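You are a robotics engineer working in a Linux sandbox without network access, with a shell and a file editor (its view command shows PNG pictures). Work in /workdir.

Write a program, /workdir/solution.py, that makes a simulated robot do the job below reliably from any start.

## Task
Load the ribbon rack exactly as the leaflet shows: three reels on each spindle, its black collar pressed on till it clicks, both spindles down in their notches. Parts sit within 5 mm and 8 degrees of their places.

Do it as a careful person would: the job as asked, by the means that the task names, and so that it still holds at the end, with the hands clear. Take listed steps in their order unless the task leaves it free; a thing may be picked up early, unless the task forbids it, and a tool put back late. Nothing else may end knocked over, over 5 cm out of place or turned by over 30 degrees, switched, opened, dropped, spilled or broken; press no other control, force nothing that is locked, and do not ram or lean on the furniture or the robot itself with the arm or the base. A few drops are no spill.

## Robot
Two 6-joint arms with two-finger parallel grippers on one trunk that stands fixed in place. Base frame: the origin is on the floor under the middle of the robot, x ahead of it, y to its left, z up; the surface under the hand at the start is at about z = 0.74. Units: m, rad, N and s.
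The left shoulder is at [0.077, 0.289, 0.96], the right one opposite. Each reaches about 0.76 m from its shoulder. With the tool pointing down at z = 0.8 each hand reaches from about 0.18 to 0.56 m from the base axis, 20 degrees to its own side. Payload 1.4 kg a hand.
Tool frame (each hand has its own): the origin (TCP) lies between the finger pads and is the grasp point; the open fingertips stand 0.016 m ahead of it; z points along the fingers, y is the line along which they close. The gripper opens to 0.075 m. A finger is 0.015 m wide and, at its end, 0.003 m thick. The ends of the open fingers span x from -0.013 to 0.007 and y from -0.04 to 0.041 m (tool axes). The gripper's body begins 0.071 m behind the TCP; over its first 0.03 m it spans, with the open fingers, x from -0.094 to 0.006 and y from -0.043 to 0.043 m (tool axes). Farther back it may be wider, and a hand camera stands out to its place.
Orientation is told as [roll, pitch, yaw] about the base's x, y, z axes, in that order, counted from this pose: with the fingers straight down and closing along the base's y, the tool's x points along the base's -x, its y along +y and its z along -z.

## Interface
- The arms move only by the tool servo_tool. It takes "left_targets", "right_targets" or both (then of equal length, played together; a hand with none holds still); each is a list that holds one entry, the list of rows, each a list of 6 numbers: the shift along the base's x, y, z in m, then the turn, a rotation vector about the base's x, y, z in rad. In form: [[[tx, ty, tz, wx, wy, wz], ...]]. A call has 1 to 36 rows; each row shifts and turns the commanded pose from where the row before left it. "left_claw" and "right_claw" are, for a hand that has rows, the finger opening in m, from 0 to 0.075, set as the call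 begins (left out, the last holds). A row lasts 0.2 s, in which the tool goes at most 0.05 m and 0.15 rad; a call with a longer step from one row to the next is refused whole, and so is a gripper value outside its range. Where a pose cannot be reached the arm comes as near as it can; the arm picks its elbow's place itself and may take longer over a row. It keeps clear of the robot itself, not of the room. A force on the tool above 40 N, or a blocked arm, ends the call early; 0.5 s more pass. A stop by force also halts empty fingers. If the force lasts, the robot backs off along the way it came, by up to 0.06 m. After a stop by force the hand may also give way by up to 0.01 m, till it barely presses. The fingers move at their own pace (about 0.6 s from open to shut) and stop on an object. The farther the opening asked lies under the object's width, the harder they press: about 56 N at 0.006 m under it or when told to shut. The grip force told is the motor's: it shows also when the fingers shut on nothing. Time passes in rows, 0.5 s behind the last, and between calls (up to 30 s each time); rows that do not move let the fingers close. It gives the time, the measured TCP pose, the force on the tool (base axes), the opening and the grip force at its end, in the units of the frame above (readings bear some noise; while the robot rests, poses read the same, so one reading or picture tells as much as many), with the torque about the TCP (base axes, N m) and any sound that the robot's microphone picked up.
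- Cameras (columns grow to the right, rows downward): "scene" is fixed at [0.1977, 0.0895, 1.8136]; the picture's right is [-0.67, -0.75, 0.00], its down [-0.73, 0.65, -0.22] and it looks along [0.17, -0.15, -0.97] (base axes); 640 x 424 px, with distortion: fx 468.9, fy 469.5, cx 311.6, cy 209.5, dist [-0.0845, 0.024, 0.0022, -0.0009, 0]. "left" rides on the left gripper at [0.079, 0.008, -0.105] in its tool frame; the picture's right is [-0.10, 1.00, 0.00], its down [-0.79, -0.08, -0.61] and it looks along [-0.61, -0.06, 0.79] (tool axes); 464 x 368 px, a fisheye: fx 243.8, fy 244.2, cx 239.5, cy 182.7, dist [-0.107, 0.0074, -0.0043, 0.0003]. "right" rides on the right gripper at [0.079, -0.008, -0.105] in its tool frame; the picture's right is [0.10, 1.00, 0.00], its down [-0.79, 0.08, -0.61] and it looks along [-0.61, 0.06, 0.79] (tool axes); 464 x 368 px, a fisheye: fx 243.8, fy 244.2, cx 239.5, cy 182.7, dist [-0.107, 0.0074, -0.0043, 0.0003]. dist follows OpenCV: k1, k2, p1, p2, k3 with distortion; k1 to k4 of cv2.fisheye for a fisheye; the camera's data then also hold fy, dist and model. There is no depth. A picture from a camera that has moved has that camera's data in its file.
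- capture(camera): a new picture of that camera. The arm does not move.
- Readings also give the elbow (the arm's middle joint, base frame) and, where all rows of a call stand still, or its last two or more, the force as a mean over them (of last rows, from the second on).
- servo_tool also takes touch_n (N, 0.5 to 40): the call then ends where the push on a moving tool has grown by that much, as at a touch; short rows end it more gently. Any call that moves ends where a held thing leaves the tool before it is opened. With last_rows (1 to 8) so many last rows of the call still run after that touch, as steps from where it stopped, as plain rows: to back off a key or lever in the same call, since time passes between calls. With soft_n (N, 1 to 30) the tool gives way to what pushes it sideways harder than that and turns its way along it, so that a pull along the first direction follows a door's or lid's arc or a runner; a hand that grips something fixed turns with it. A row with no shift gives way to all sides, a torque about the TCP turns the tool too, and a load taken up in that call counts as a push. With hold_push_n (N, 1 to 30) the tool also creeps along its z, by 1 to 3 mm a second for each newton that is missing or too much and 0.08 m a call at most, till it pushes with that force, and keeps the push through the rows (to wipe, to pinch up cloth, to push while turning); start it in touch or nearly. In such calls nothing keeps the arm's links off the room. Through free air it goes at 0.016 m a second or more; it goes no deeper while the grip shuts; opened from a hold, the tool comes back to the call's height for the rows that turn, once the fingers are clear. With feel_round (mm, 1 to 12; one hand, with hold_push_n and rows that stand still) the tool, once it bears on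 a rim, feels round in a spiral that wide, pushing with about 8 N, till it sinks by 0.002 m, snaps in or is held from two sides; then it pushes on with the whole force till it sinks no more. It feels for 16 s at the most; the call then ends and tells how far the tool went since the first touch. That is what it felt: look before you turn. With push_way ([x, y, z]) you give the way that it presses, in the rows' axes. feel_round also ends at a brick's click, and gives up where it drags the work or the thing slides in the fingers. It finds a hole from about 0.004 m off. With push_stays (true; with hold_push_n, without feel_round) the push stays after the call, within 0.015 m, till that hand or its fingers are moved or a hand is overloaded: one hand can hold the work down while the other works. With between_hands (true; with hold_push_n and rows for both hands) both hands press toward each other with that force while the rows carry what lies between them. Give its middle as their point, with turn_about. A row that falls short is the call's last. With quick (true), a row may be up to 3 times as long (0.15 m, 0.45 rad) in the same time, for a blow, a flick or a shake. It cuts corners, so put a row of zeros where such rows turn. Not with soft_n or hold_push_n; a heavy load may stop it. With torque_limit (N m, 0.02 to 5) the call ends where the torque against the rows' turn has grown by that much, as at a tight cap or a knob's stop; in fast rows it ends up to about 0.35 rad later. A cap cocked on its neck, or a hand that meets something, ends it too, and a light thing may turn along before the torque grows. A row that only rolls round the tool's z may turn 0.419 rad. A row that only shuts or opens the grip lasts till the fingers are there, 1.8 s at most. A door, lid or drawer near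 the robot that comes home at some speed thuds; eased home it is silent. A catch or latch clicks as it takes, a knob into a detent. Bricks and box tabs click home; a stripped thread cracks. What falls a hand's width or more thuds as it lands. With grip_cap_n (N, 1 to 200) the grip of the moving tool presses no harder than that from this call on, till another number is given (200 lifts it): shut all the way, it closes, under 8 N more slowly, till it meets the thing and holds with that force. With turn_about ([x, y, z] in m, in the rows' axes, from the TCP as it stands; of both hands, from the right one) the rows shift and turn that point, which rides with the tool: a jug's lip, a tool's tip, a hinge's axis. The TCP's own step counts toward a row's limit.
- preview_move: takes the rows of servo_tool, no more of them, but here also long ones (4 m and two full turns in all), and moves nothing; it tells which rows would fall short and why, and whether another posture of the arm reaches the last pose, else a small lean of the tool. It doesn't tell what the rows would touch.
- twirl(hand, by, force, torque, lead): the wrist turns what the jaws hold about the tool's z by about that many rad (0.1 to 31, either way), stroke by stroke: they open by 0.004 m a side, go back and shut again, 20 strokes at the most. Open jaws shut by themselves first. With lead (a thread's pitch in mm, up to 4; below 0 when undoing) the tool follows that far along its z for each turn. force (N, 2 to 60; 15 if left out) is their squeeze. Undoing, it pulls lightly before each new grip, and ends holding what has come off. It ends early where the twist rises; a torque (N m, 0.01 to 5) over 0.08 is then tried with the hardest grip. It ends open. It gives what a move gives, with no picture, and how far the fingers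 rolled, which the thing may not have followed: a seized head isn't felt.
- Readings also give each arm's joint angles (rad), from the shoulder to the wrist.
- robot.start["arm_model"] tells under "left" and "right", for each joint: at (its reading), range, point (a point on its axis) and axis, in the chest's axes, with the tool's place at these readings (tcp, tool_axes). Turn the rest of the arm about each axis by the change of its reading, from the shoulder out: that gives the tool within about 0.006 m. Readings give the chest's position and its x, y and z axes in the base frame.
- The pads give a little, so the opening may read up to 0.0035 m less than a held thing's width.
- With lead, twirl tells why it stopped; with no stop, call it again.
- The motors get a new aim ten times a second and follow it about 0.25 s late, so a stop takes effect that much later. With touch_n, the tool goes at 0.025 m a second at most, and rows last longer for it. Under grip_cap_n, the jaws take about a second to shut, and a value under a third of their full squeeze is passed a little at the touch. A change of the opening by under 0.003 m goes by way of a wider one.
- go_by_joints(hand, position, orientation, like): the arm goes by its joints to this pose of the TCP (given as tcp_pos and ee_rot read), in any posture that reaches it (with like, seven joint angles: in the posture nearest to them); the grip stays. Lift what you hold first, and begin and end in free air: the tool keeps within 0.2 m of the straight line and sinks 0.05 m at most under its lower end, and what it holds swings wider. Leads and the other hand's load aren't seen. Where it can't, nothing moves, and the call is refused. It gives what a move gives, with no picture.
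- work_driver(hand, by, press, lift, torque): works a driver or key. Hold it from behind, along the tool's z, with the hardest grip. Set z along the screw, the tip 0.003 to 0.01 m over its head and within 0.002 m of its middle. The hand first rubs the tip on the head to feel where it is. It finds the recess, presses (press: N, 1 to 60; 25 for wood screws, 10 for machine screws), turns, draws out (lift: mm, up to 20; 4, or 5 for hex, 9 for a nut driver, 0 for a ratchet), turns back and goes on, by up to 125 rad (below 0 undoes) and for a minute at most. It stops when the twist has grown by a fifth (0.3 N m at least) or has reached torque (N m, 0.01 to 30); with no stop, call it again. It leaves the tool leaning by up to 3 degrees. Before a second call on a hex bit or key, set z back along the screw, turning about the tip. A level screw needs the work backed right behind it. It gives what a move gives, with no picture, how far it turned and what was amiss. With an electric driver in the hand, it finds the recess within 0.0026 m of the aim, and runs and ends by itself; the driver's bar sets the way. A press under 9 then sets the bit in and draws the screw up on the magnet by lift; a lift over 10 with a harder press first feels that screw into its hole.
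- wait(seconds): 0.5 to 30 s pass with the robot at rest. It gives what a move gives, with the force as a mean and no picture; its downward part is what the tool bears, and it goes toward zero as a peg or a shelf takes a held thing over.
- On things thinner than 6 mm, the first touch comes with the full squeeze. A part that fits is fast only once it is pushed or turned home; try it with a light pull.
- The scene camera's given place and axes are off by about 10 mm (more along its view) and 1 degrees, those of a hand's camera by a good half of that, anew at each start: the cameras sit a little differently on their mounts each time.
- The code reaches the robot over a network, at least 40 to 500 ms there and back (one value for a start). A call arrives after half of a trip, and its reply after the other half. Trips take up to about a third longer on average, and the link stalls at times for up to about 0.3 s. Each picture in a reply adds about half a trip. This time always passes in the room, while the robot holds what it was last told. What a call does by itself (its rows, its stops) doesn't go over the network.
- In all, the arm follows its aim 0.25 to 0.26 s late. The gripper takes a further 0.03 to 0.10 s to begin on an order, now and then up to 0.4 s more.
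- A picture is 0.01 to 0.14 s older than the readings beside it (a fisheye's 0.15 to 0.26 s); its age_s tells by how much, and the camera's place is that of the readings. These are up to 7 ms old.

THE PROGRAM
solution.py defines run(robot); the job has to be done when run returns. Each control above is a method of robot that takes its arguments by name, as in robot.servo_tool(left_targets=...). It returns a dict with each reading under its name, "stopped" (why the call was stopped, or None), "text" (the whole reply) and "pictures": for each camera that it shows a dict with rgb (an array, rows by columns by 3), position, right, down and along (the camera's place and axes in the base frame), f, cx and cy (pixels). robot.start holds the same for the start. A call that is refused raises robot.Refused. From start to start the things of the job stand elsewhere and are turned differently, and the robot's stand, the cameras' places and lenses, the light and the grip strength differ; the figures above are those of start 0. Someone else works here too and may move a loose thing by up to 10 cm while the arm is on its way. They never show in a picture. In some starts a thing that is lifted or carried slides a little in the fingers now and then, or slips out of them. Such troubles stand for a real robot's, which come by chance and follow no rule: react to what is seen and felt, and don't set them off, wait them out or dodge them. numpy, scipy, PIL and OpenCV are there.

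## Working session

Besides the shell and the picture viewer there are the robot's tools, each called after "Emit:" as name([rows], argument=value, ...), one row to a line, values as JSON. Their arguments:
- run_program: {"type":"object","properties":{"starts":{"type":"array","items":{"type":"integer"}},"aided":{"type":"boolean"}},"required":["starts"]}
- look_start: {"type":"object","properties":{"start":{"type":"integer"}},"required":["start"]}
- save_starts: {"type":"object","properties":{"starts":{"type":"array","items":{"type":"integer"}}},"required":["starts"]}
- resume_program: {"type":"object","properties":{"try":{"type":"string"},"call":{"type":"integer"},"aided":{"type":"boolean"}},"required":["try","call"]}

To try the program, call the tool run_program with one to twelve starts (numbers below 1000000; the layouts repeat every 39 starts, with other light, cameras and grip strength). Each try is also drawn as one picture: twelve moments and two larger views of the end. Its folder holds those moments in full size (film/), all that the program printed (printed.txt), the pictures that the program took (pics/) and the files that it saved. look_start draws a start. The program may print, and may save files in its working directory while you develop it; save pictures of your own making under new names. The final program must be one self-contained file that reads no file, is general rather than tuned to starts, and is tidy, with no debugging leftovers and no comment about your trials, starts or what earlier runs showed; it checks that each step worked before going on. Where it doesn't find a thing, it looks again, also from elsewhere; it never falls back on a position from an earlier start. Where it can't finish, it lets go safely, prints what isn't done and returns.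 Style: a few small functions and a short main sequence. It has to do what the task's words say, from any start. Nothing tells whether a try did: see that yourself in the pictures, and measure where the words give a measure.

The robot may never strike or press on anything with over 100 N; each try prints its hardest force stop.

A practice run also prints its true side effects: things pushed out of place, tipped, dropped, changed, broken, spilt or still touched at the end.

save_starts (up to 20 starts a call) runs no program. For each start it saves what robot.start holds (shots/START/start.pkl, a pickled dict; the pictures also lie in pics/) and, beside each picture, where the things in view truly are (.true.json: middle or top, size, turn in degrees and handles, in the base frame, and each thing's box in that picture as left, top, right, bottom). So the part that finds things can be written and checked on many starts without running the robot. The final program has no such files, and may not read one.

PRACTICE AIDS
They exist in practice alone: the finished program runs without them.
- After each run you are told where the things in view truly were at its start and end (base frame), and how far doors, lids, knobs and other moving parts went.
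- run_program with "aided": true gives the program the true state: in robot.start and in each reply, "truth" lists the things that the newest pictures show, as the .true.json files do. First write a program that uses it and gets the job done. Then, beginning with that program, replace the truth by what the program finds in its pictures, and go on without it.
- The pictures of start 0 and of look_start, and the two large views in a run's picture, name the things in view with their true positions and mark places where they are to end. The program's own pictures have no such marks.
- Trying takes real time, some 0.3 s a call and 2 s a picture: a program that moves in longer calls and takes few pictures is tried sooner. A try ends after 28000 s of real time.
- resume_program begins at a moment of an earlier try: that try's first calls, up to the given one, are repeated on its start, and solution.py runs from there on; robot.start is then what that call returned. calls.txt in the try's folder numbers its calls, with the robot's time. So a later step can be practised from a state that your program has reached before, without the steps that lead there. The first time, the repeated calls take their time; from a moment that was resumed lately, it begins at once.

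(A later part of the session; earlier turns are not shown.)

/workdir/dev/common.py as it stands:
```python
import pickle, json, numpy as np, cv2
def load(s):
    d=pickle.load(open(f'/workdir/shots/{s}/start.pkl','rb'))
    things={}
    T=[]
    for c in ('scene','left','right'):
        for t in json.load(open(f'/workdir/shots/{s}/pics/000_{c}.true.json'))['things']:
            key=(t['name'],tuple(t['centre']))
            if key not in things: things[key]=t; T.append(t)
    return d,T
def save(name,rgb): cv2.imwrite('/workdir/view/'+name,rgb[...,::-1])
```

View /workdir/view/a.png

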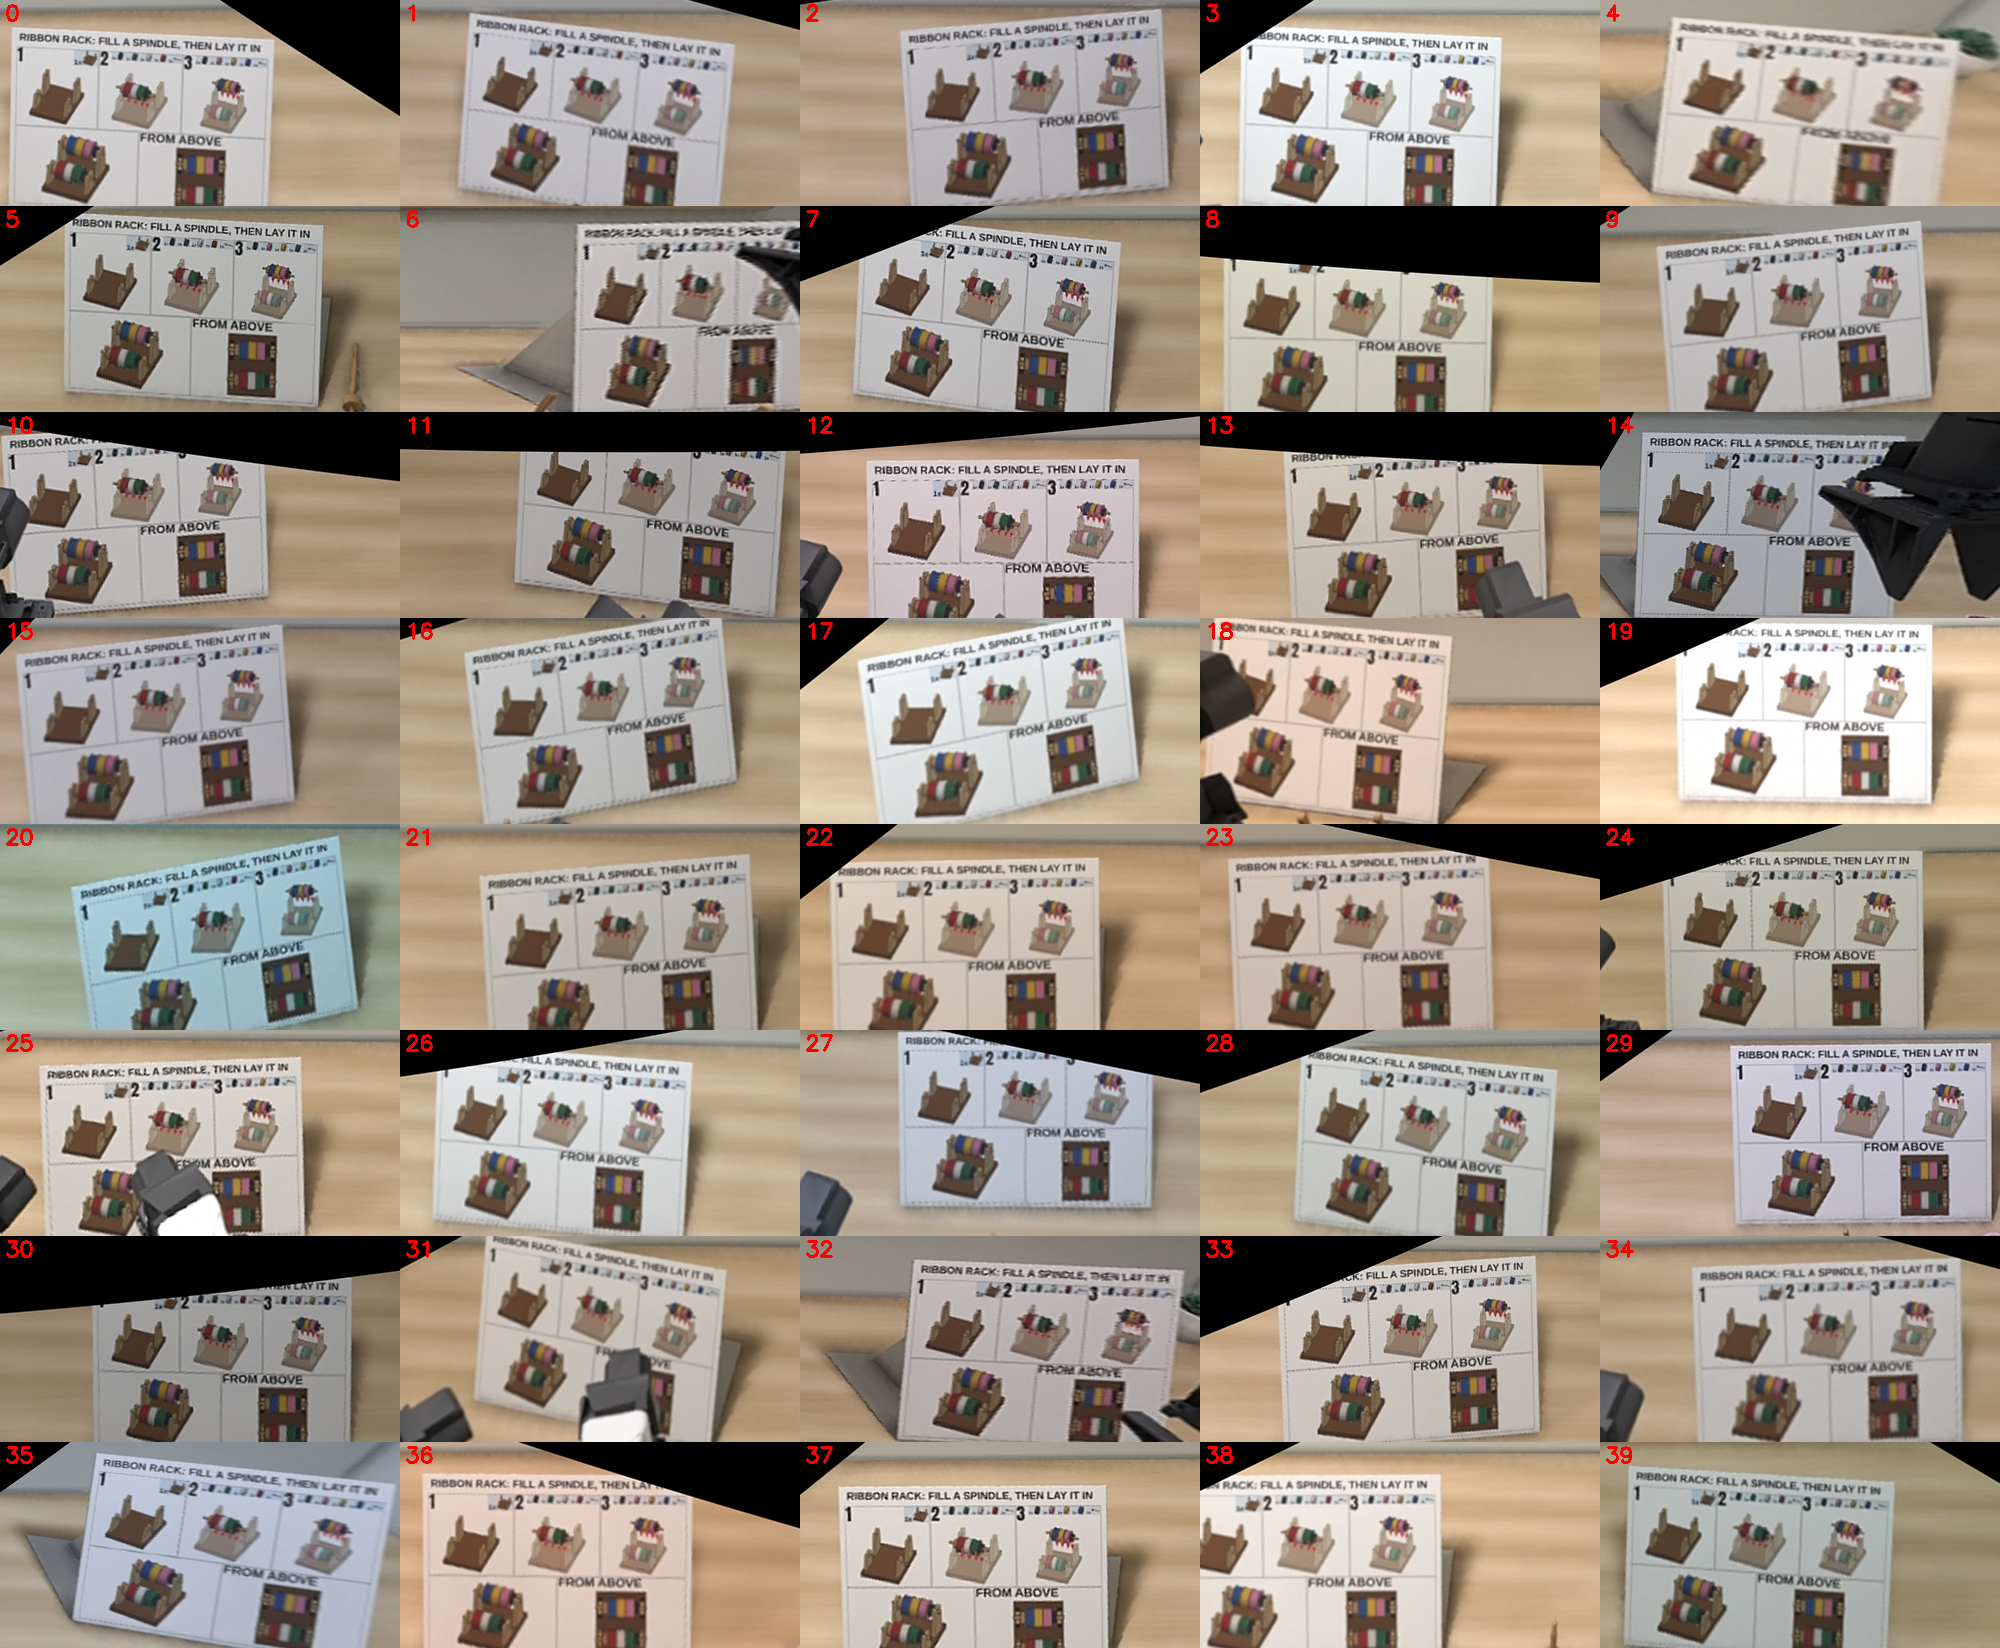

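```bash
cd /workdir; cat > solution.py <<'E'
import numpy as np, os, time, pickle
from scipy.spatial.transform import Rotation as Rot
R0=np.diag([-1.,1,-1])
def pose(r,h):
    return np.array(r[h+'_tcp_pos']), Rot.from_euler('xyz',r[h+'_ee_rot']).as_matrix()@R0
def run(robot):
    print(os.getcwd(), os.listdir('.'), os.path.exists('/workdir/dev'))
    print([m for m in dir(robot) if not m.startswith('_')])
    r=robot.start
    print(r.get('truth'))
    def go(h,dp,dw=(0,0,0),n=None,**k):
        dp=np.array(dp,float);dw=np.array(dw,float)
        n=n or int(max(1,np.ceil(np.linalg.norm(dp)/0.04),np.ceil(np.linalg.norm(dw)/0.12)))
        t=time.time()
        r=robot.servo_tool(**{h+'_targets':[[list(dp/n)+list(dw/n)]*n]},**k)
        print('MOVE',h,dp,dw,'->',r[h+'_tcp_pos'],r[h+'_ee_rot'],r[h+'_ft_force'],r['time'],r['stopped'],list(r.get('pictures',{})),round(time.time()-t,2))
        return r
    r=go('right',[0.15,0.2,-0.08])
    print(r['text']); print(r.keys())
    r=go('right',[0,0,0])
    t=time.time(); r=robot.capture(camera='right'); print(time.time()-t, r['text'], r.keys(), r.get('truth'))
    r=go('right',[0,0.05,-0.07])
    robot.capture(camera='right')
    for d in ([0.001,0,0],[0.001,0,0],[0.001,0,0],[0.001,0,0],[0.001,0,0],[-0.001,0,0],[-0.001,0,0],[-0.001,0,0],[-0.001,0,0],[-0.001,0,0],[-0.005,0,0],[0,0.002,0],[0,0.002,0],[0,0.002,0],[0,-0.002,0],[0,-0.002,0],[0,-0.002,0],[0,0,0.002],[0,0,0.002],[0,0,0.002],[0,0,-0.002],[0,0,-0.002],[0,0,-0.002]):
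        r=go('right',d)
    r=go('right',[0,0,-0.04])
    robot.capture(camera='right')
    r=go('right',[0,0,0],right_claw=0.0)
    robot.capture(camera='right')
    r=go('right',[0,0,0.1],right_claw=0.075)
    r=go('right',[0.0,0.05,0],[0,0,0.8])
    robot.capture(camera='right')
    r=robot.preview_move(right_targets=[[[0.4,0,0,0,0,0]]]); print(r)
    r=go('left',[0.1,0,-0.07],[0,0,-1.0])
    robot.capture(camera='left')
    robot.capture(camera='scene')
E
```

```text
(no output)
```

Emit:
run_program(starts=[0], aided=true)

```text
start 0: the program ran to its end; ended at 38 s after 39 calls; force stops 0; side effects: none; picture: runs/003_start0/film.png
truly, at the start (base frame, m): wooden spindle middle [0.572, -0.164, 0.813], turned -146.0 degrees; red ribbon reel middle [0.511, -0.248, 0.76], turned -153.0 degrees; white ribbon reel middle [0.349, 0.089, 0.76], turned -21.0 degrees; green ribbon reel middle [0.435, 0.333, 0.751], turned 128.0 degrees; wooden spindle middle [0.296, 0.01, 0.813], turned -131.0 degrees; blue ribbon reel middle [0.295, -0.322, 0.76], turned -165.0 degrees; yellow ribbon reel middle [0.486, 0.22, 0.76], turned -112.0 degrees; pink ribbon reel middle [0.6, -0.339, 0.758], turned -66.0 degrees; black collar middle [0.328, -0.055, 0.755], turned -161.0 degrees; black collar middle [0.415, -0.233, 0.755], turned -88.0 degrees; ribbon rack middle [0.46, -0.065, 0.796], turned -90.0 degrees; ribbon project board middle [0.44, -0.065, 0.754], turned -90.0 degrees
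truly, at the end (base frame, m): wooden spindle middle [0.572, -0.164, 0.813], turned -146.0 degrees; red ribbon reel middle [0.511, -0.248, 0.76], turned -153.0 degrees; white ribbon reel middle [0.349, 0.089, 0.76], turned -21.0 degrees; green ribbon reel middle [0.435, 0.333, 0.751], turned 128.0 degrees; wooden spindle middle [0.296, 0.01, 0.813], turned -131.0 degrees; blue ribbon reel middle [0.295, -0.322, 0.76], turned -165.0 degrees; yellow ribbon reel middle [0.486, 0.22, 0.76], turned -112.0 degrees; pink ribbon reel middle [0.6, -0.339, 0.758], turned -66.0 degrees; black collar middle [0.328, -0.055, 0.755], turned -161.0 degrees; black collar middle [0.415, -0.233, 0.755], turned -88.0 degrees; ribbon rack middle [0.46, -0.065, 0.796], turned -90.0 degrees; ribbon project board middle [0.44, -0.065, 0.754], turned -90.0 degrees; ribbon leaflet middle [0.737, 0.032, 0.873], turned -94.0 degrees
17, -0.006, 0.794] [-4.7, -2.4, -3.0] 33.6 None [] 1.94
{'stopped': None, 'text': 'right hand would fall short: row 1 (row 1: joint 4 at its end (1 is at the shoulder); short by 0.323 m and 0.0 rad; no clear posture reaches the last pose from here)', 'right hand would fall short': 'row 1 (row 1: joint 4 at its end (1 is at the shoulder); short by 0.323 m and 0.0 rad; no clear posture reaches the last pose from here)', 'truth': [{'name': 'wooden spindle', 'centre': [0.572, -0.164, 0.813], 'size': [0.031, 0.031, 0.128], 'yaw': -146.0, 'tilt': 0, 'foot_top_z': [0.749, 0.877]}, {'name': 'red ribbon reel', 'centre': [0.511, -0.248, 0.76], 'size': [0.054, 0.054, 0.022], 'yaw': -153.0, 'tilt': 0, 'foot_top_z': [0.749, 0.771]}, {'name': 'white ribbon reel', 'centre': [0.349, 0.089, 0.76], 'size': [0.054, 0.054, 0.022], 'yaw': -21.0, 'tilt': 0, 'foot_top_z': [0.749, 0.771]},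 {'name': 'green ribbon reel', 'centre': [0.435, 0.333, 0.751], 'size': [0.054, 0.054, 0.022], 'yaw': 128.0, 'tilt': 0, 'foot_top_z': [0.74, 0.762]}, {'name': 'wooden spindle', 'centre': [0.296, 0.01, 0.813], 'size': [0.031, 0.031, 0.128], 'yaw': -131.0, 'tilt': 0, 'foot_top_z': [0.749, 0.877]}, {'name': 'blue ribbon reel', 'centre': [0.295, -0.322, 0.76], 'size': [0.054, 0.054, 0.022], 'yaw': -165.0, 'tilt': 0, 'foot_top_z': [0.749, 0.771]}, {'name': 'yellow ribbon reel', 'centre': [0.486, 0.22, 0.76], 'size': [0.054, 0.054, 0.022], 'yaw': -112.0, 'tilt': 0, 'foot_top_z': [0.749, 0.771]}, {'name': 'pink ribbon reel', 'centre': [0.6, -0.339, 0.758], 'size': [0.054, 0.054, 0.022], 'yaw': -66.0, 'tilt': 15, 'foot_top_z': [0.738, 0.778]}, {'name': 'black collar', 'centre': [0.328, -0.055, 0.755], 'size': [0.032, 0.032, 0.012], 'yaw': -161.0, 'tilt': 0, 'foot_top_z': [0.749, 0.761]}, {'name': 'black collar', 'centre': [0.415, -0.233, 0.755], 'size': [0.032, 0.032, 0.012], 'yaw': -88.0, 'tilt': 0, 'foot_top_z': [0.749, 0.761]}, {'name': 'ribbon rack', 'centre': [0.46, -0.065, 0.796], 'size': [0.124, 0.164, 0.095], 'yaw': -90.0, 'tilt': 0, 'foot_top_z': [0.749, 0.844]}, {'name': 'ribbon project board', 'centre': [0.44, -0.065, 0.754], 'size': [0.68, 0.3, 0.028], 'yaw': -90.0, 'tilt': 0, 'foot_top_z': [0.74, 0.768]}, {'name': 'ribbon leaflet', 'centre': [0.737, 0.032, 0.873], 'size': [0.42, 0.193, 0.265], 'yaw': -94.0, 'tilt': 0, 'foot_top_z': [0.74, 1.005]}], 'pictures': {}}
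MOVE left [ 0.1   0.   -0.07] [ 0.  0. -1.] -> [0.408, 0.1103, 0.91] [0.004, 0.024, -0.997] [-9.9, 5.9, -2.0] 36.7 None [] 2.24
```

```bash
cd /workdir; ls runs runs/003_start0 runs/003_start0/pics; cut -c1-260 runs/003_start0/printed.txt; head -5 runs/003_start0/calls.txt
```

```text
runs:
003_start0

runs/003_start0:
calls.txt
film
film.png
pics
printed.txt
solution.py

runs/003_start0/pics:
000_left.json
000_left.png
000_right.json
000_right.png
000_scene.json
000_scene.png
003_right.json
003_right.png
005_right.json
005_right.png
034_right.json
034_right.png
037_right.json
037_right.png
040_right.json
040_right.png
044_left.json
044_left.png
045_scene.json
045_scene.png
/workdir/runs/003_start0 ['.link', 'solution.py', 'printed.txt', 'pics'] True
['Refused', 'start']
[{'name': 'wooden spindle', 'centre': [0.572, -0.164, 0.813], 'size': [0.031, 0.031, 0.128], 'yaw': -146.0, 'tilt': 0, 'foot_top_z': [0.749, 0.877]}, {'name': 'red ribbon reel', 'centre': [0.511, -0.248, 0.76], 'size': [0.054, 0.054, 0.022], 'yaw': -153.0, 'ti
MOVE right [ 0.15  0.2  -0.08] [0. 0. 0.] -> [0.4124, -0.2572, 0.9327] [-0.003, 0.0, 0.0] [-10.6, -1.4, -2.8] 2.1 None [] 1.75
time: 2.1
left_tcp_pos: [0.312, 0.1111, 0.9784]
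left_ee_rot: [0.009, 0.021, 0.0]
left_ft_force: [0.3, 0.9, 0.6]
left_ft_torque: [0.0, 0.01, -0.03]
left_opening: 0.075
left_gripper_force: 0.1
left_joint angles: [0.567, 0.325, 0.0, 1.456, 1.382, 1.567, 0.567]
left_elbow: [0.1472, 0.242, 1.2094]
right_tcp_pos: [0.4124, -0.2572, 0.9327]
right_ee_rot: [-0.003, 0.0, 0.0]
right_ft_force: [-10.6, -1.4, -2.8]
right_ft_torque: [0.09, -0.03, 0.08]
right_opening: 0.075
right_gripper_force: 0.1
right_joint angles: [0.108, 0.503, 0.0, 1.382, 1.257, 1.574, 0.108]
right_elbow: [0.2081, -0.2805, 1.1881]
right joints allow a turn about the tool's z of: [1.92, -2.269]
chest position: [-0.0002, 0.0001, 0.9601]
chest axes: [[1.0, 0.0, 0.0], [0.0, 1.0, 0.0], [0.0, 0.0, 1.0]]
dict_keys(['stopped', 'text', 'time', 'left_tcp_pos', 'left_ee_rot', 'left_ft_force', 'left_ft_torque', 'left_opening', 'left_gripper_force', 'left_joint angles', 'left_elbow', 'right_tcp_pos', 'right_ee_rot', 'right_ft_force', 'right_ft_torque', 'right_openin
MOVE right [0. 0. 0.] [0. 0. 0.] -> [0.4127, -0.2575, 0.9328] [-0.002, -0.003, 0.0] [-4.0, -0.8, -0.2] 3.0 None [] 0.81
1.7968428134918213 taken dict_keys(['stopped', 'text', 'taken', 'truth', 'pictures']) [{'name': 'wooden spindle', 'centre': [0.572, -0.164, 0.813], 'size': [0.031, 0.031, 0.128], 'yaw': -146.0, 'tilt': 0, 'foot_top_z': [0.749, 0.877]}, {'name': 'red ribbon ree
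MOVE right [ 0.    0.05 -0.07] [0. 0. 0.] -> [0.4154, -0.206, 0.8623] [0.0, -0.011, -0.002] [-0.2, -0.9, 1.8] 4.7 None [] 1.26
MOVE right [0.001 0.    0.   ] [0. 0. 0.] -> [0.4148, -0.2064, 0.8612] [0.0, -0.007, 0.0] [-0.5, -0.4, 0.7] 6.0 None [] 0.92
MOVE right [0.001 0.    0.   ] [0. 0. 0.] -> [0.4152, -0.2064, 0.8608] [0.0, -0.005, -0.002] [-2.8, -1.1, -0.4] 7.0 None [] 1.34
MOVE right [0.001 0.    0.   ] [0. 0. 0.] -> [0.417, -0.2066, 0.8612] [0.0, -0.007, -0.002] [-4.5, -1.0, 0.6] 7.9 None [] 0.78
MOVE right [0.001 0.    0.   ] [0. 0. 0.] -> [0.4181, -0.2061, 0.8603] [0.0, -0.007, -0.002] [-2.5, -1.0, 0.4] 8.8 None [] 0.88
MOVE right [0.001 0.    0.   ] [0. 0. 0.] -> [0.419, -0.2059, 0.86] [0.0, -0.007, -0.002] [-4.6, -1.8, -0.8] 9.8 None [] 0.69
MOVE right [-0.001  0.     0.   ] [0. 0. 0.] -> [0.4193, -0.2062, 0.8603] [0.0, -0.009, -0.002] [2.6, 1.1, 1.0] 10.7 None [] 0.71
MOVE right [-0.001  0.     0.   ] [0. 0. 0.] -> [0.4173, -0.2063, 0.8592] [-0.001, -0.003, -0.002] [2.8, 0.2, -0.2] 11.7 None [] 0.77
MOVE right [-0.001  0.     0.   ] [0. 0. 0.] -> [0.4168, -0.2065, 0.8586] [-0.001, -0.002, -0.002] [3.4, -0.2, 0.3] 12.6 None [] 1.35
MOVE right [-0.001  0.     0.   ] [0. 0. 0.] -> [0.4142, -0.2067, 0.8578] [-0.003, 0.005, -0.002] [2.9, 0.4, -0.1] 13.5 None [] 0.74
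MOVE right [-0.001  0.     0.   ] [0. 0. 0.] -> [0.4131, -0.2066, 0.8581] [-0.003, 0.003, 0.0] [6.5, 2.0, -0.5] 14.5 None [] 0.69
MOVE right [-0.005  0.     0.   ] [0. 0. 0.] -> [0.4084, -0.2073, 0.8583] [-0.003, 0.005, -0.002] [2.6, 0.8, 0.5] 15.4 None [] 0.83
MOVE right [0.    0.002 0.   ] [0. 0. 0.] -> [0.4077, -0.2056, 0.8586] [-0.003, 0.005, 0.0] [1.9, 0.6, 0.9] 16.4 None [] 0.67
MOVE right [0.    0.002 0.   ] [0. 0. 0.] -> [0.4072, -0.2034, 0.8586] [-0.003, 0.005, 0.0] [0.9, -0.5, -0.7] 17.3 None [] 0.77
MOVE right [0.    0.002 0.   ] [0. 0. 0.] -> [0.4069, -0.2002, 0.8584] [-0.003, 0.003, 0.0] [3.2, -0.6, 1.8] 18.2 None [] 1.34
MOVE right [ 0.    -0.002  0.   ] [0. 0. 0.] -> [0.4073, -0.2016, 0.8583] [-0.003, 0.003, -0.002] [2.1, 0.5, -0.7] 19.2 None [] 0.9
MOVE right [ 0.    -0.002  0.   ] [0. 0. 0.] -> [0.4077, -0.2028, 0.8589] [-0.002, 0.001, -0.002] [6.4, 1.8, -0.1] 20.1 None [] 0.91
MOVE right [ 0.    -0.002  0.   ] [0. 0. 0.] -> [0.408, -0.2043, 0.8587] [-0.003, 0.001, -0.002] [7.3, 3.1, -1.4] 21.1 None [] 0.89
MOVE right [0.    0.    0.002] [0. 0. 0.] -> [0.4079, -0.2045, 0.8589] [-0.003, 0.003, -0.002] [0.2, 1.1, -0.1] 22.0 None [] 0.74
MOVE right [0.    0.    0.002] [0. 0. 0.] -> [0.4073, -0.2047, 0.8599] [-0.003, 0.005, -0.002] [0.0, 0.2, -1.1] 22.9 None [] 0.88
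MOVE right [0.    0.    0.002] [0. 0. 0.] -> [0.4072, -0.2047, 0.8611] [-0.003, 0.004, -0.002] [-1.3, -0.3, -1.1] 23.9 None [] 1.43
MOVE right [ 0.     0.    -0.002] [0. 0. 0.] -> [0.4075, -0.2048, 0.8608] [-0.003, 0.004, -0.002] [-1.6, -0.3, -1.1] 24.8 None [] 0.79
MOVE right [ 0.     0.    -0.002] [0. 0. 0.] -> [0.4077, -0.2047, 0.8607] [-0.003, 0.001, -0.002] [2.0, 0.9, 0.4] 25.8 None [] 0.82
MOVE right [ 0.     0.    -0.002] [0. 0. 0.] -> [0.4089, -0.2046, 0.8602] [-0.002, -0.003, -0.002] [-0.2, -0.6, 0.8] 26.8 None [] 0.84
MOVE right [ 0.    0.   -0.04] [0. 0. 0.] -> [0.4094, -0.2045, 0.8211] [0.0, -0.009, -0.002] [-5.0, -1.1, 1.9] 27.7 None [] 0.67
MOVE right [0. 0. 0.] [0. 0. 0.] -> [0.4091, -0.2053, 0.8209] [-0.009, -0.009, 0.0] [-1.0, -0.6, 0.1] 29.6 None [] 1.18
MOVE right [0.  0.  0.1] [0. 0. 0.] -> [0.4088, -0.2043, 0.9173] [-0.009, -0.004, 0.004] [10.5, 1.8, 1.1] 31.5 None [] 1.51
MOVE right [0.   0.05 0.  ] [0.  0.  0.8] -> [0.4091, -0.1589, 0.921] [-0.017, -0.006, 0.794] [-4.7, -2.4, -3.0] 33.6 None [] 1.94
{'stopped': None, 'text': 'right hand would fall short: row 1 (row 1: joint 4 at its end (1 is at the shoulder); short by 0.323 m and 0.0 rad; no clear posture reaches the last pose from here)', 'right hand would fall short': 'row 1 (row 1: joint 4 at its end 
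MOVE left [ 0.1   0.   -0.07] [ 0.  0. -1.] -> [0.408, 0.1103, 0.91] [0.004, 0.024, -0.997] [-9.9, 5.9, -2.0] 36.7 None [] 2.24
1 2.1 s servo_tool
2 3.0 s servo_tool
3 3.3 s capture
4 4.7 s servo_tool
5 5.0 s capture
```

```bash
cd /workdir; cat > dev/mont.py <<'E'
import sys,cv2,numpy as np
# usage: mont.py out scale cols files...
out,sc,cols=sys.argv[1],float(sys.argv[2]),int(sys.argv[3])
ims=[]
for f in sys.argv[4:]:
    crop=None
    if ':' in f: f,c=f.split(':'); crop=list(map(int,c.split(',')))
    im=cv2.imread(f)
    if crop: im=im[crop[1]:crop[3],crop[0]:crop[2]]
    im=cv2.resize(im,None,fx=sc,fy=sc,interpolation=cv2.INTER_CUBIC if sc>=1 else cv2.INTER_AREA)
    cv2.putText(im,f.split('/')[-1][:-4],(3,14),0,0.5,(0,255,255),1)
    ims.append(im)
h=max(i.shape[0] for i in ims); w=max(i.shape[1] for i in ims)
ims=[cv2.copyMakeBorder(i,0,h-i.shape[0],0,w-i.shape[1],cv2.BORDER_CONSTANT) for i in ims]
while len(ims)%cols: ims.append(ims[0]*0)
cv2.imwrite('/workdir/view/'+out,np.vstack([np.hstack(ims[i:i+cols]) for i in range(0,len(ims),cols)]))
E
P=runs/003_start0/pics; python3 dev/mont.py a.png 1.6 2 $P/003_right.png $P/005_right.png $P/034_right.png $P/037_right.png $P/040_right.png $P/044_left.png
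```

```text
(no output)
```

View /workdir/view/a.png

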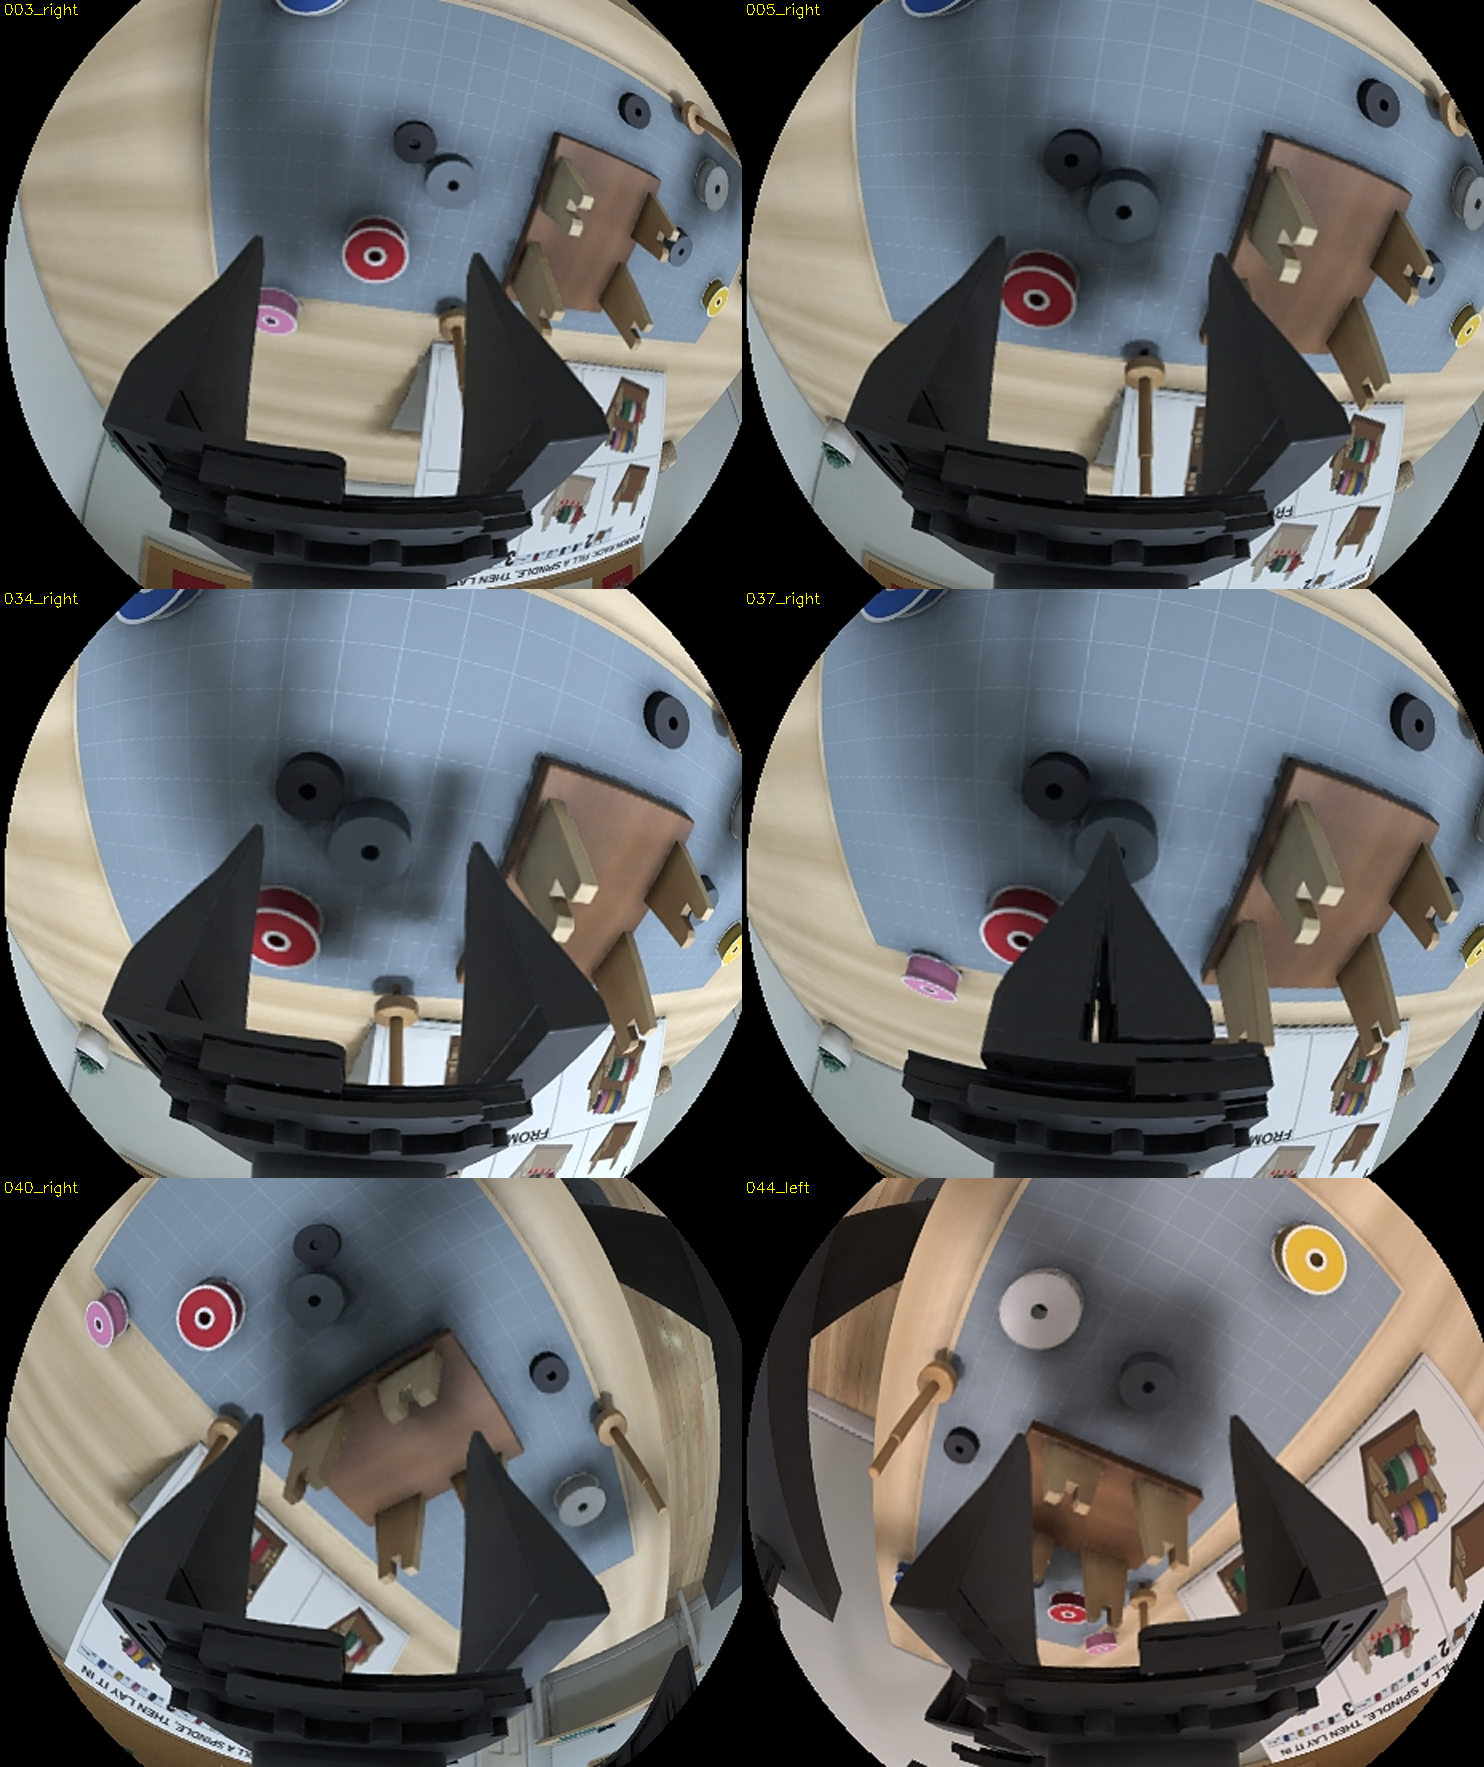

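```bash
cd /workdir; cat > dev/kin.py <<'E'
import numpy as np
from scipy.spatial.transform import Rotation as Rot
from common import load
d,_=load(0)
def zero_model(m):
    q=np.array(m['at']); P=np.array(m['point']); A=np.array(m['axis']); tcp=np.array(m['tcp']); R=np.array(m['tool_axes']).T
    idx=[0,1,3,4,5,6]
    P=P[idx];A=A[idx];q=q[idx]
    A/=np.linalg.norm(A,axis=1)[:,None]
    return q,P,A,tcp,R
def fk(model,q):
    q0,P,A,tcp,R=model
    P=P.copy();A=A.copy();tcp=tcp.copy();R=R.copy()
    for i in range(6):
        r=Rot.from_rotvec(A[i]*(q[i]-q0[i])).as_matrix()
        P[i+1:]=(P[i+1:]-P[i])@r.T+P[i]; A[i+1:]=A[i+1:]@r.T; tcp=r@(tcp-P[i])+P[i]; R=r@R
    return P,A,tcp,R
if __name__=='__main__':
    np.set_printoptions(precision=4,suppress=True)
    for s in (0,5,18):
      d,_=load(s)
      for h in ('left','right'):
        m=zero_model(d['arm_model'][h])
        P,A,t,R=fk(m,np.array([0,0,np.pi/2,np.pi/2,np.pi/2,0]))
        print(h,P.tolist().__class__ and P.round(4).tolist(),A.round(3).tolist(),t,R.round(3).tolist(),sep='\n')
E
cd dev; python3 kin.py
```

```text
left
[[0.06, 0.3, -0.0409], [0.0801, 0.3, 0.0], [0.08, 0.3, 0.264], [0.3251, 0.3, 0.324], [0.3645, 0.3, 0.2499], [0.325, 0.3, 0.2147]]
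[[0.0, 0.0, -1.0], [0.0, 1.0, 0.0], [0.0, 1.0, 0.0], [0.0, 1.0, 0.0], [1.0, 0.0, -0.0], [0.0, -0.0, 1.0]]
[0.281  0.3    0.0837]
[[-1.0, -0.0, -0.0], [-0.0, 1.0, 0.0], [0.0, 0.0, -1.0]]
right
[[0.06, -0.3, -0.0409], [0.08, -0.3, -0.0], [0.08, -0.3, 0.264], [0.325, -0.3, 0.324], [0.3645, -0.3, 0.25], [0.325, -0.3, 0.2147]]
[[0.0, 0.0, 1.0], [-0.0, 1.0, 0.0], [-0.0, 1.0, 0.0], [-0.0, 1.0, 0.0], [-1.0, 0.0, 0.0], [-0.0, -0.0, -1.0]]
[ 0.281  -0.3     0.0837]
[[-1.0, 0.0, -0.0], [-0.0, 1.0, -0.0], [0.0, 0.0, -1.0]]
left
[[0.06, 0.3, -0.0409], [0.08, 0.3, -0.0], [0.08, 0.3, 0.264], [0.3249, 0.3, 0.324], [0.3645, 0.3, 0.25], [0.325, 0.3, 0.2147]]
[[0.0, 0.0, -1.0], [-0.0, 1.0, 0.0], [-0.0, 1.0, 0.0], [-0.0, 1.0, 0.0], [1.0, 0.0, 0.0], [-0.0, -0.0, 1.0]]
[0.281  0.3    0.0837]
[[-1.0, -0.0, 0.0], [-0.0, 1.0, 0.0], [-0.0, 0.0, -1.0]]
right
[[0.06, -0.3, -0.0409], [0.08, -0.3, 0.0], [0.08, -0.3, 0.264], [0.325, -0.3, 0.324], [0.3645, -0.3, 0.25], [0.325, -0.3, 0.2147]]
[[0.0, 0.0, 1.0], [0.0, 1.0, 0.0], [0.0, 1.0, 0.0], [0.0, 1.0, 0.0], [-1.0, 0.0, -0.0], [0.0, 0.0, -1.0]]
[ 0.281  -0.3     0.0836]
[[-1.0, -0.0, 0.0], [-0.0, 1.0, 0.0], [-0.0, 0.0, -1.0]]
left
[[0.06, 0.3, -0.0409], [0.08, 0.3, -0.0], [0.0799, 0.3, 0.264], [0.325, 0.3, 0.324], [0.3645, 0.3, 0.25], [0.325, 0.3, 0.2147]]
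[[0.0, 0.0, -1.0], [-0.0, 1.0, 0.0], [-0.0, 1.0, 0.0], [-0.0, 1.0, 0.0], [1.0, 0.0, -0.0], [-0.0, -0.0, 1.0]]
[0.281  0.3    0.0837]
[[-1.0, -0.0, 0.0], [-0.0, 1.0, 0.0], [-0.0, 0.0, -1.0]]
right
[[0.06, -0.3, -0.0409], [0.08, -0.3, 0.0], [0.08, -0.3, 0.264], [0.325, -0.3, 0.3239], [0.3645, -0.3, 0.25], [0.325, -0.3, 0.2146]]
[[0.0, 0.0, 1.0], [0.0, 1.0, 0.0], [0.0, 1.0, -0.0], [0.0, 1.0, -0.0], [-1.0, 0.0, 0.0], [0.0, -0.0, -1.0]]
[ 0.281  -0.3     0.0837]
[[-1.0, 0.0, 0.0], [0.0, 1.0, -0.0], [0.0, -0.0, -1.0]]
```

```bash
cd /workdir; cat > dev/ik.py <<'E'
import numpy as np
from scipy.spatial.transform import Rotation as Rot
DOWN=np.diag([-1.,1,-1])
LIM=np.array([[-2.583,3.019],[-1.536,2.059],[0.035,3.054],[-1.536,1.536],[0.035,3.107],[-2.059,2.059]])
def ik(side,p,R):
    """side=+1 left, -1 right"""
    W=p-0.044*R[:,0]-0.1663*R[:,2]-np.array([0.06,0.3*side,0.96])
    az=np.arctan2(W[1],W[0]); e=np.array([np.cos(az),np.sin(az),0]); n=np.array([-e[1],e[0],0])
    z=R[:,2]; zr,zn,zz=z@e,z@n,z[2]
    pitch=np.arctan2(-zz,zr)   # below the horizontal
    d=np.array([np.cos(pitch),-np.sin(pitch)])
    r,h=W@e-0.02-0.074*d[0],W[2]-0.074*d[1]
    L1,L2=0.264,np.hypot(0.245,0.06); D=np.hypot(r,h)
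    c=(L1**2+L2**2-D**2)/(2*L1*L2)
    if abs(c)>1: return None
    inner=np.arccos(c)
    q2=np.arctan2(r,h)-np.arccos((L1**2+D**2-L2**2)/(2*L1*D))
    q3=np.pi-inner+np.arctan2(0.06,0.245)
    q4=pitch-(q2+q3-np.pi/2)
    q5=np.pi/2+side*np.arcsin(zn)
    a5=e*np.sin(pitch)+np.array([0,0,1])*np.cos(pitch)
    q6=side*np.arctan2(np.cross(-a5,R[:,0])@-z,-a5@R[:,0])
    return np.array([-side*az,q2,q3,q4,q5,q6])
def margin(q): return -1 if q is None else np.minimum(q-LIM[:,0],LIM[:,1]-q).min()
def tool(yaw,tilt,roll=0): return Rot.from_euler('xyz',[roll,-tilt,yaw]).as_matrix()@DOWN
if __name__=='__main__':
    from kin import *
    np.set_printoptions(precision=3,suppress=True)
    d,_=load(0)
    for h,s in (('left',1),('right',-1)):
        m=zero_model(d['arm_model'][h])
        for k in range(3):
            q=np.array([.3,.5,1.4,1.0,1.57,0])+np.random.uniform(-.5,.5,6)
            P,A,t,R=fk(m,q); print(q,ik(s,t+[0,0,.96],R))
    for yaw in (0,90):
      print('yaw',yaw)
      for z in (0.76,0.8,0.85,0.9,0.95,1.0,1.05):
        o=[]
        for tilt in (-20,-10,0,10,20,30,40,50,60,90):
            R=tool(0,np.radians(tilt))@Rot.from_rotvec([0,0,np.radians(yaw)]).as_matrix()
            ok=[r for r in np.arange(0.1,0.8,0.005) if margin(ik(1,np.array([0.06+r,0.3,z]),R))>0.05]
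            o.append('%d:%s'%(tilt,'%.2f-%.2f'%(ok[0],ok[-1]) if ok else '-'))
        print(z,' '.join(o))
E
cd dev; python3 ik.py
```

```text
[ 0.194  0.797  1.693  0.864  1.831 -0.344] [ 0.194  0.797  1.693  0.864  1.831 -0.344]
[0.024 0.94  0.925 1.068 1.954 0.238] [0.024 0.941 0.925 1.068 1.954 0.238]
[ 0.172  0.044  0.998  0.89   1.379 -0.244] [ 0.172  0.044  0.999  0.89   1.379 -0.244]
[0.138 0.394 1.355 1.429 1.959 0.165] [0.138 0.395 1.355 1.429 1.959 0.165]
[0.49  0.312 1.511 0.696 1.847 0.376] [0.49  0.312 1.511 0.696 1.847 0.376]
[0.358 0.868 1.725 1.305 1.378 0.422] [0.358 0.868 1.725 1.305 1.378 0.423]
yaw 0
0.76 -20:0.10-0.40 -10:0.10-0.45 0:0.10-0.49 10:0.11-0.53 20:0.15-0.58 30:0.20-0.62 40:0.24-0.66 50:0.28-0.69 60:0.33-0.72 90:0.60-0.75
0.8 -20:0.10-0.39 -10:0.10-0.44 0:0.10-0.49 10:0.10-0.53 20:0.12-0.57 30:0.17-0.61 40:0.23-0.65 50:0.27-0.69 60:0.31-0.72 90:0.58-0.76
0.85 -20:0.10-0.36 -10:0.10-0.42 0:0.10-0.47 10:0.10-0.52 20:0.10-0.56 30:0.10-0.60 40:0.12-0.65 50:0.24-0.69 60:0.30-0.72 90:0.55-0.77
0.9 -20:0.10-0.32 -10:0.10-0.39 0:0.10-0.45 10:0.10-0.50 20:0.10-0.54 30:0.10-0.59 40:0.10-0.63 50:0.15-0.68 60:0.19-0.71 90:0.49-0.78
0.95 -20:0.10-0.23 -10:0.10-0.33 0:0.10-0.41 10:0.10-0.47 20:0.10-0.52 30:0.10-0.57 40:0.10-0.62 50:0.12-0.66 60:0.17-0.70 90:0.36-0.78
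1.0 -20:- -10:- 0:0.12-0.33 10:0.10-0.43 20:0.10-0.49 30:0.10-0.54 40:0.10-0.59 50:0.10-0.64 60:0.13-0.68 90:0.32-0.77
1.05 -20:- -10:- 0:- 10:0.19-0.33 20:0.13-0.44 30:0.10-0.51 40:0.10-0.56 50:0.10-0.61 60:0.13-0.66 90:0.23-0.76
yaw 90
0.76 -20:0.10-0.44 -10:0.10-0.49 0:0.10-0.53 10:0.15-0.57 20:0.19-0.62 30:0.23-0.65 40:0.27-0.69 50:0.29-0.72 60:0.10-0.74 90:0.10-0.73
0.8 -20:0.10-0.42 -10:0.10-0.48 0:0.10-0.53 10:0.11-0.57 20:0.17-0.61 30:0.22-0.65 40:0.27-0.69 50:0.30-0.72 60:0.10-0.74 90:0.10-0.75
0.85 -20:0.10-0.39 -10:0.10-0.46 0:0.10-0.52 10:0.10-0.56 20:0.10-0.60 30:0.10-0.65 40:0.23-0.68 50:0.29-0.72 60:0.10-0.74 90:0.10-0.76
0.9 -20:0.10-0.34 -10:0.10-0.42 0:0.10-0.49 10:0.10-0.54 20:0.10-0.59 30:0.10-0.63 40:0.10-0.67 50:0.10-0.71 60:0.10-0.74 90:0.10-0.77
0.95 -20:0.16-0.20 -10:0.10-0.36 0:0.10-0.45 10:0.10-0.52 20:0.10-0.57 30:0.10-0.61 40:0.12-0.66 50:0.13-0.70 60:0.14-0.73 90:0.10-0.77
1.0 -20:- -10:- 0:0.16-0.37 10:0.12-0.48 20:0.11-0.54 30:0.11-0.59 40:0.13-0.64 50:0.14-0.68 60:0.15-0.72 90:0.35-0.77
1.05 -20:- -10:- 0:- 10:0.20-0.40 20:0.15-0.50 30:0.13-0.56 40:0.14-0.61 50:0.15-0.66 60:0.16-0.70 90:0.30-0.77
```

```bash
cd /workdir; cat > dev/harness.py <<'E'
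import numpy as np, pickle, sys
from scipy.spatial.transform import Rotation as Rot
from ik import ik,tool,margin,DOWN
SIDE={'left':1,'right':-1}
class H:
    def __init__(s,robot):
        s.robot=robot; s.r=robot.start; s.cmd={h:s.pose(h) for h in SIDE}; s.log=[]
    def pose(s,h): return np.array(s.r[h+'_tcp_pos']), Rot.from_euler('xyz',s.r[h+'_ee_rot']).as_matrix()@DOWN
    def go(s,h,p,R=None,step=0.04,claw=None,quiet=False,**k):
        p0,R0=s.cmd[h]; p=np.array(p,float); R=R0 if R is None else R
        dp=p-p0; dw=Rot.from_matrix(R@R0.T).as_rotvec()
        n=int(max(1,np.ceil(np.linalg.norm(dp)/step),np.ceil(np.linalg.norm(dw)/0.12)))
        if claw is not None: k[h+'_claw']=claw
        s.r=s.robot.servo_tool(**{h+'_targets':[[list(dp/n)+list(dw/n)]*n]},**k)
        s.cmd[h]=(p,R)
        if s.r['stopped']: s.cmd[h]=s.pose(h)
        if not quiet or s.r['stopped']: print('GO',h,p.round(4),'err',((s.pose(h)[0]-p)*1000).round(1),np.degrees(Rot.from_matrix(s.pose(h)[1]@R.T).as_rotvec()).round(1),'F',s.r[h+'_ft_force'],'op',s.r[h+'_opening'],s.r[h+'_gripper_force'],s.r['stopped'],s.r.get('sound',''))
        return s.r
    def snap(s,h,tag=''):
        s.r=s.robot.wait(seconds=0.5)
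        c=s.robot.capture(camera=h)
        s.log.append(dict(cam=h,tag=tag,pic=c['pictures'][h],r={k:v for k,v in s.r.items() if k not in('pictures','text')},truth=c.get('truth')))
        return c['pictures'][h]
    def dump(s): pickle.dump(s.log,open('log.pkl','wb'))
    def radial(s,h,p): return np.arctan2(p[1]-0.3*SIDE[h],p[0]-0.06)
E
cat > solution.py <<'E'
import sys; sys.path.insert(0,'/workdir/dev')
from harness import *
def run(robot):
    H_=H(robot); rad=np.radians
    H_.go('left',[0.25,0.42,0.98],tool(0.5,0))
    for h in ('right','left'):
        s=SIDE[h]; yc=-0.065
        P=[(0.35,0.30,0.95,0,0),(0.35,0.15,0.95,0,0),(0.35,0.0,0.96,0,10),(0.45,0.0,0.92,0,20),(0.45,0.0,0.92,60,20),(0.45,0.0,0.92,-60,20),(0.42,0.0,0.90,-30,0+15),(0.47,0.06,0.88,-90,0),(0.47,0.06,0.88,-45,10),(0.47,0.06,0.88,0,10),(0.47,0.06,0.88,30,0),(0.45,0.14,0.92,0,0),(0.45,0.14,0.92,0,30),(0.45,0.14,0.92,70,0),(0.45,0.14,0.92,-70,0),(0.45,0.14,0.92,-100,0),(0.3,0.25,0.95,-70,30),(0.3,0.25,0.95,0,-0),(0.5,0.25,0.95,0,20),(0.25,0.3,0.92,0,0)]
        for x,y,z,yaw,tilt in P:
            p=np.array([x,yc+s*y,z]); R=tool(rad(yaw)*s,rad(tilt))
            m=margin(ik(s,p,R))
            if m<0.03: print('skip',p,yaw,tilt); continue
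            H_.go(h,p,R); H_.snap(h)
        H_.go(h,[0.25,s*0.42,0.98],tool(0.5*s,0))
    H_.snap('scene')
    H_.dump()
E
```

```text
(no output)
```

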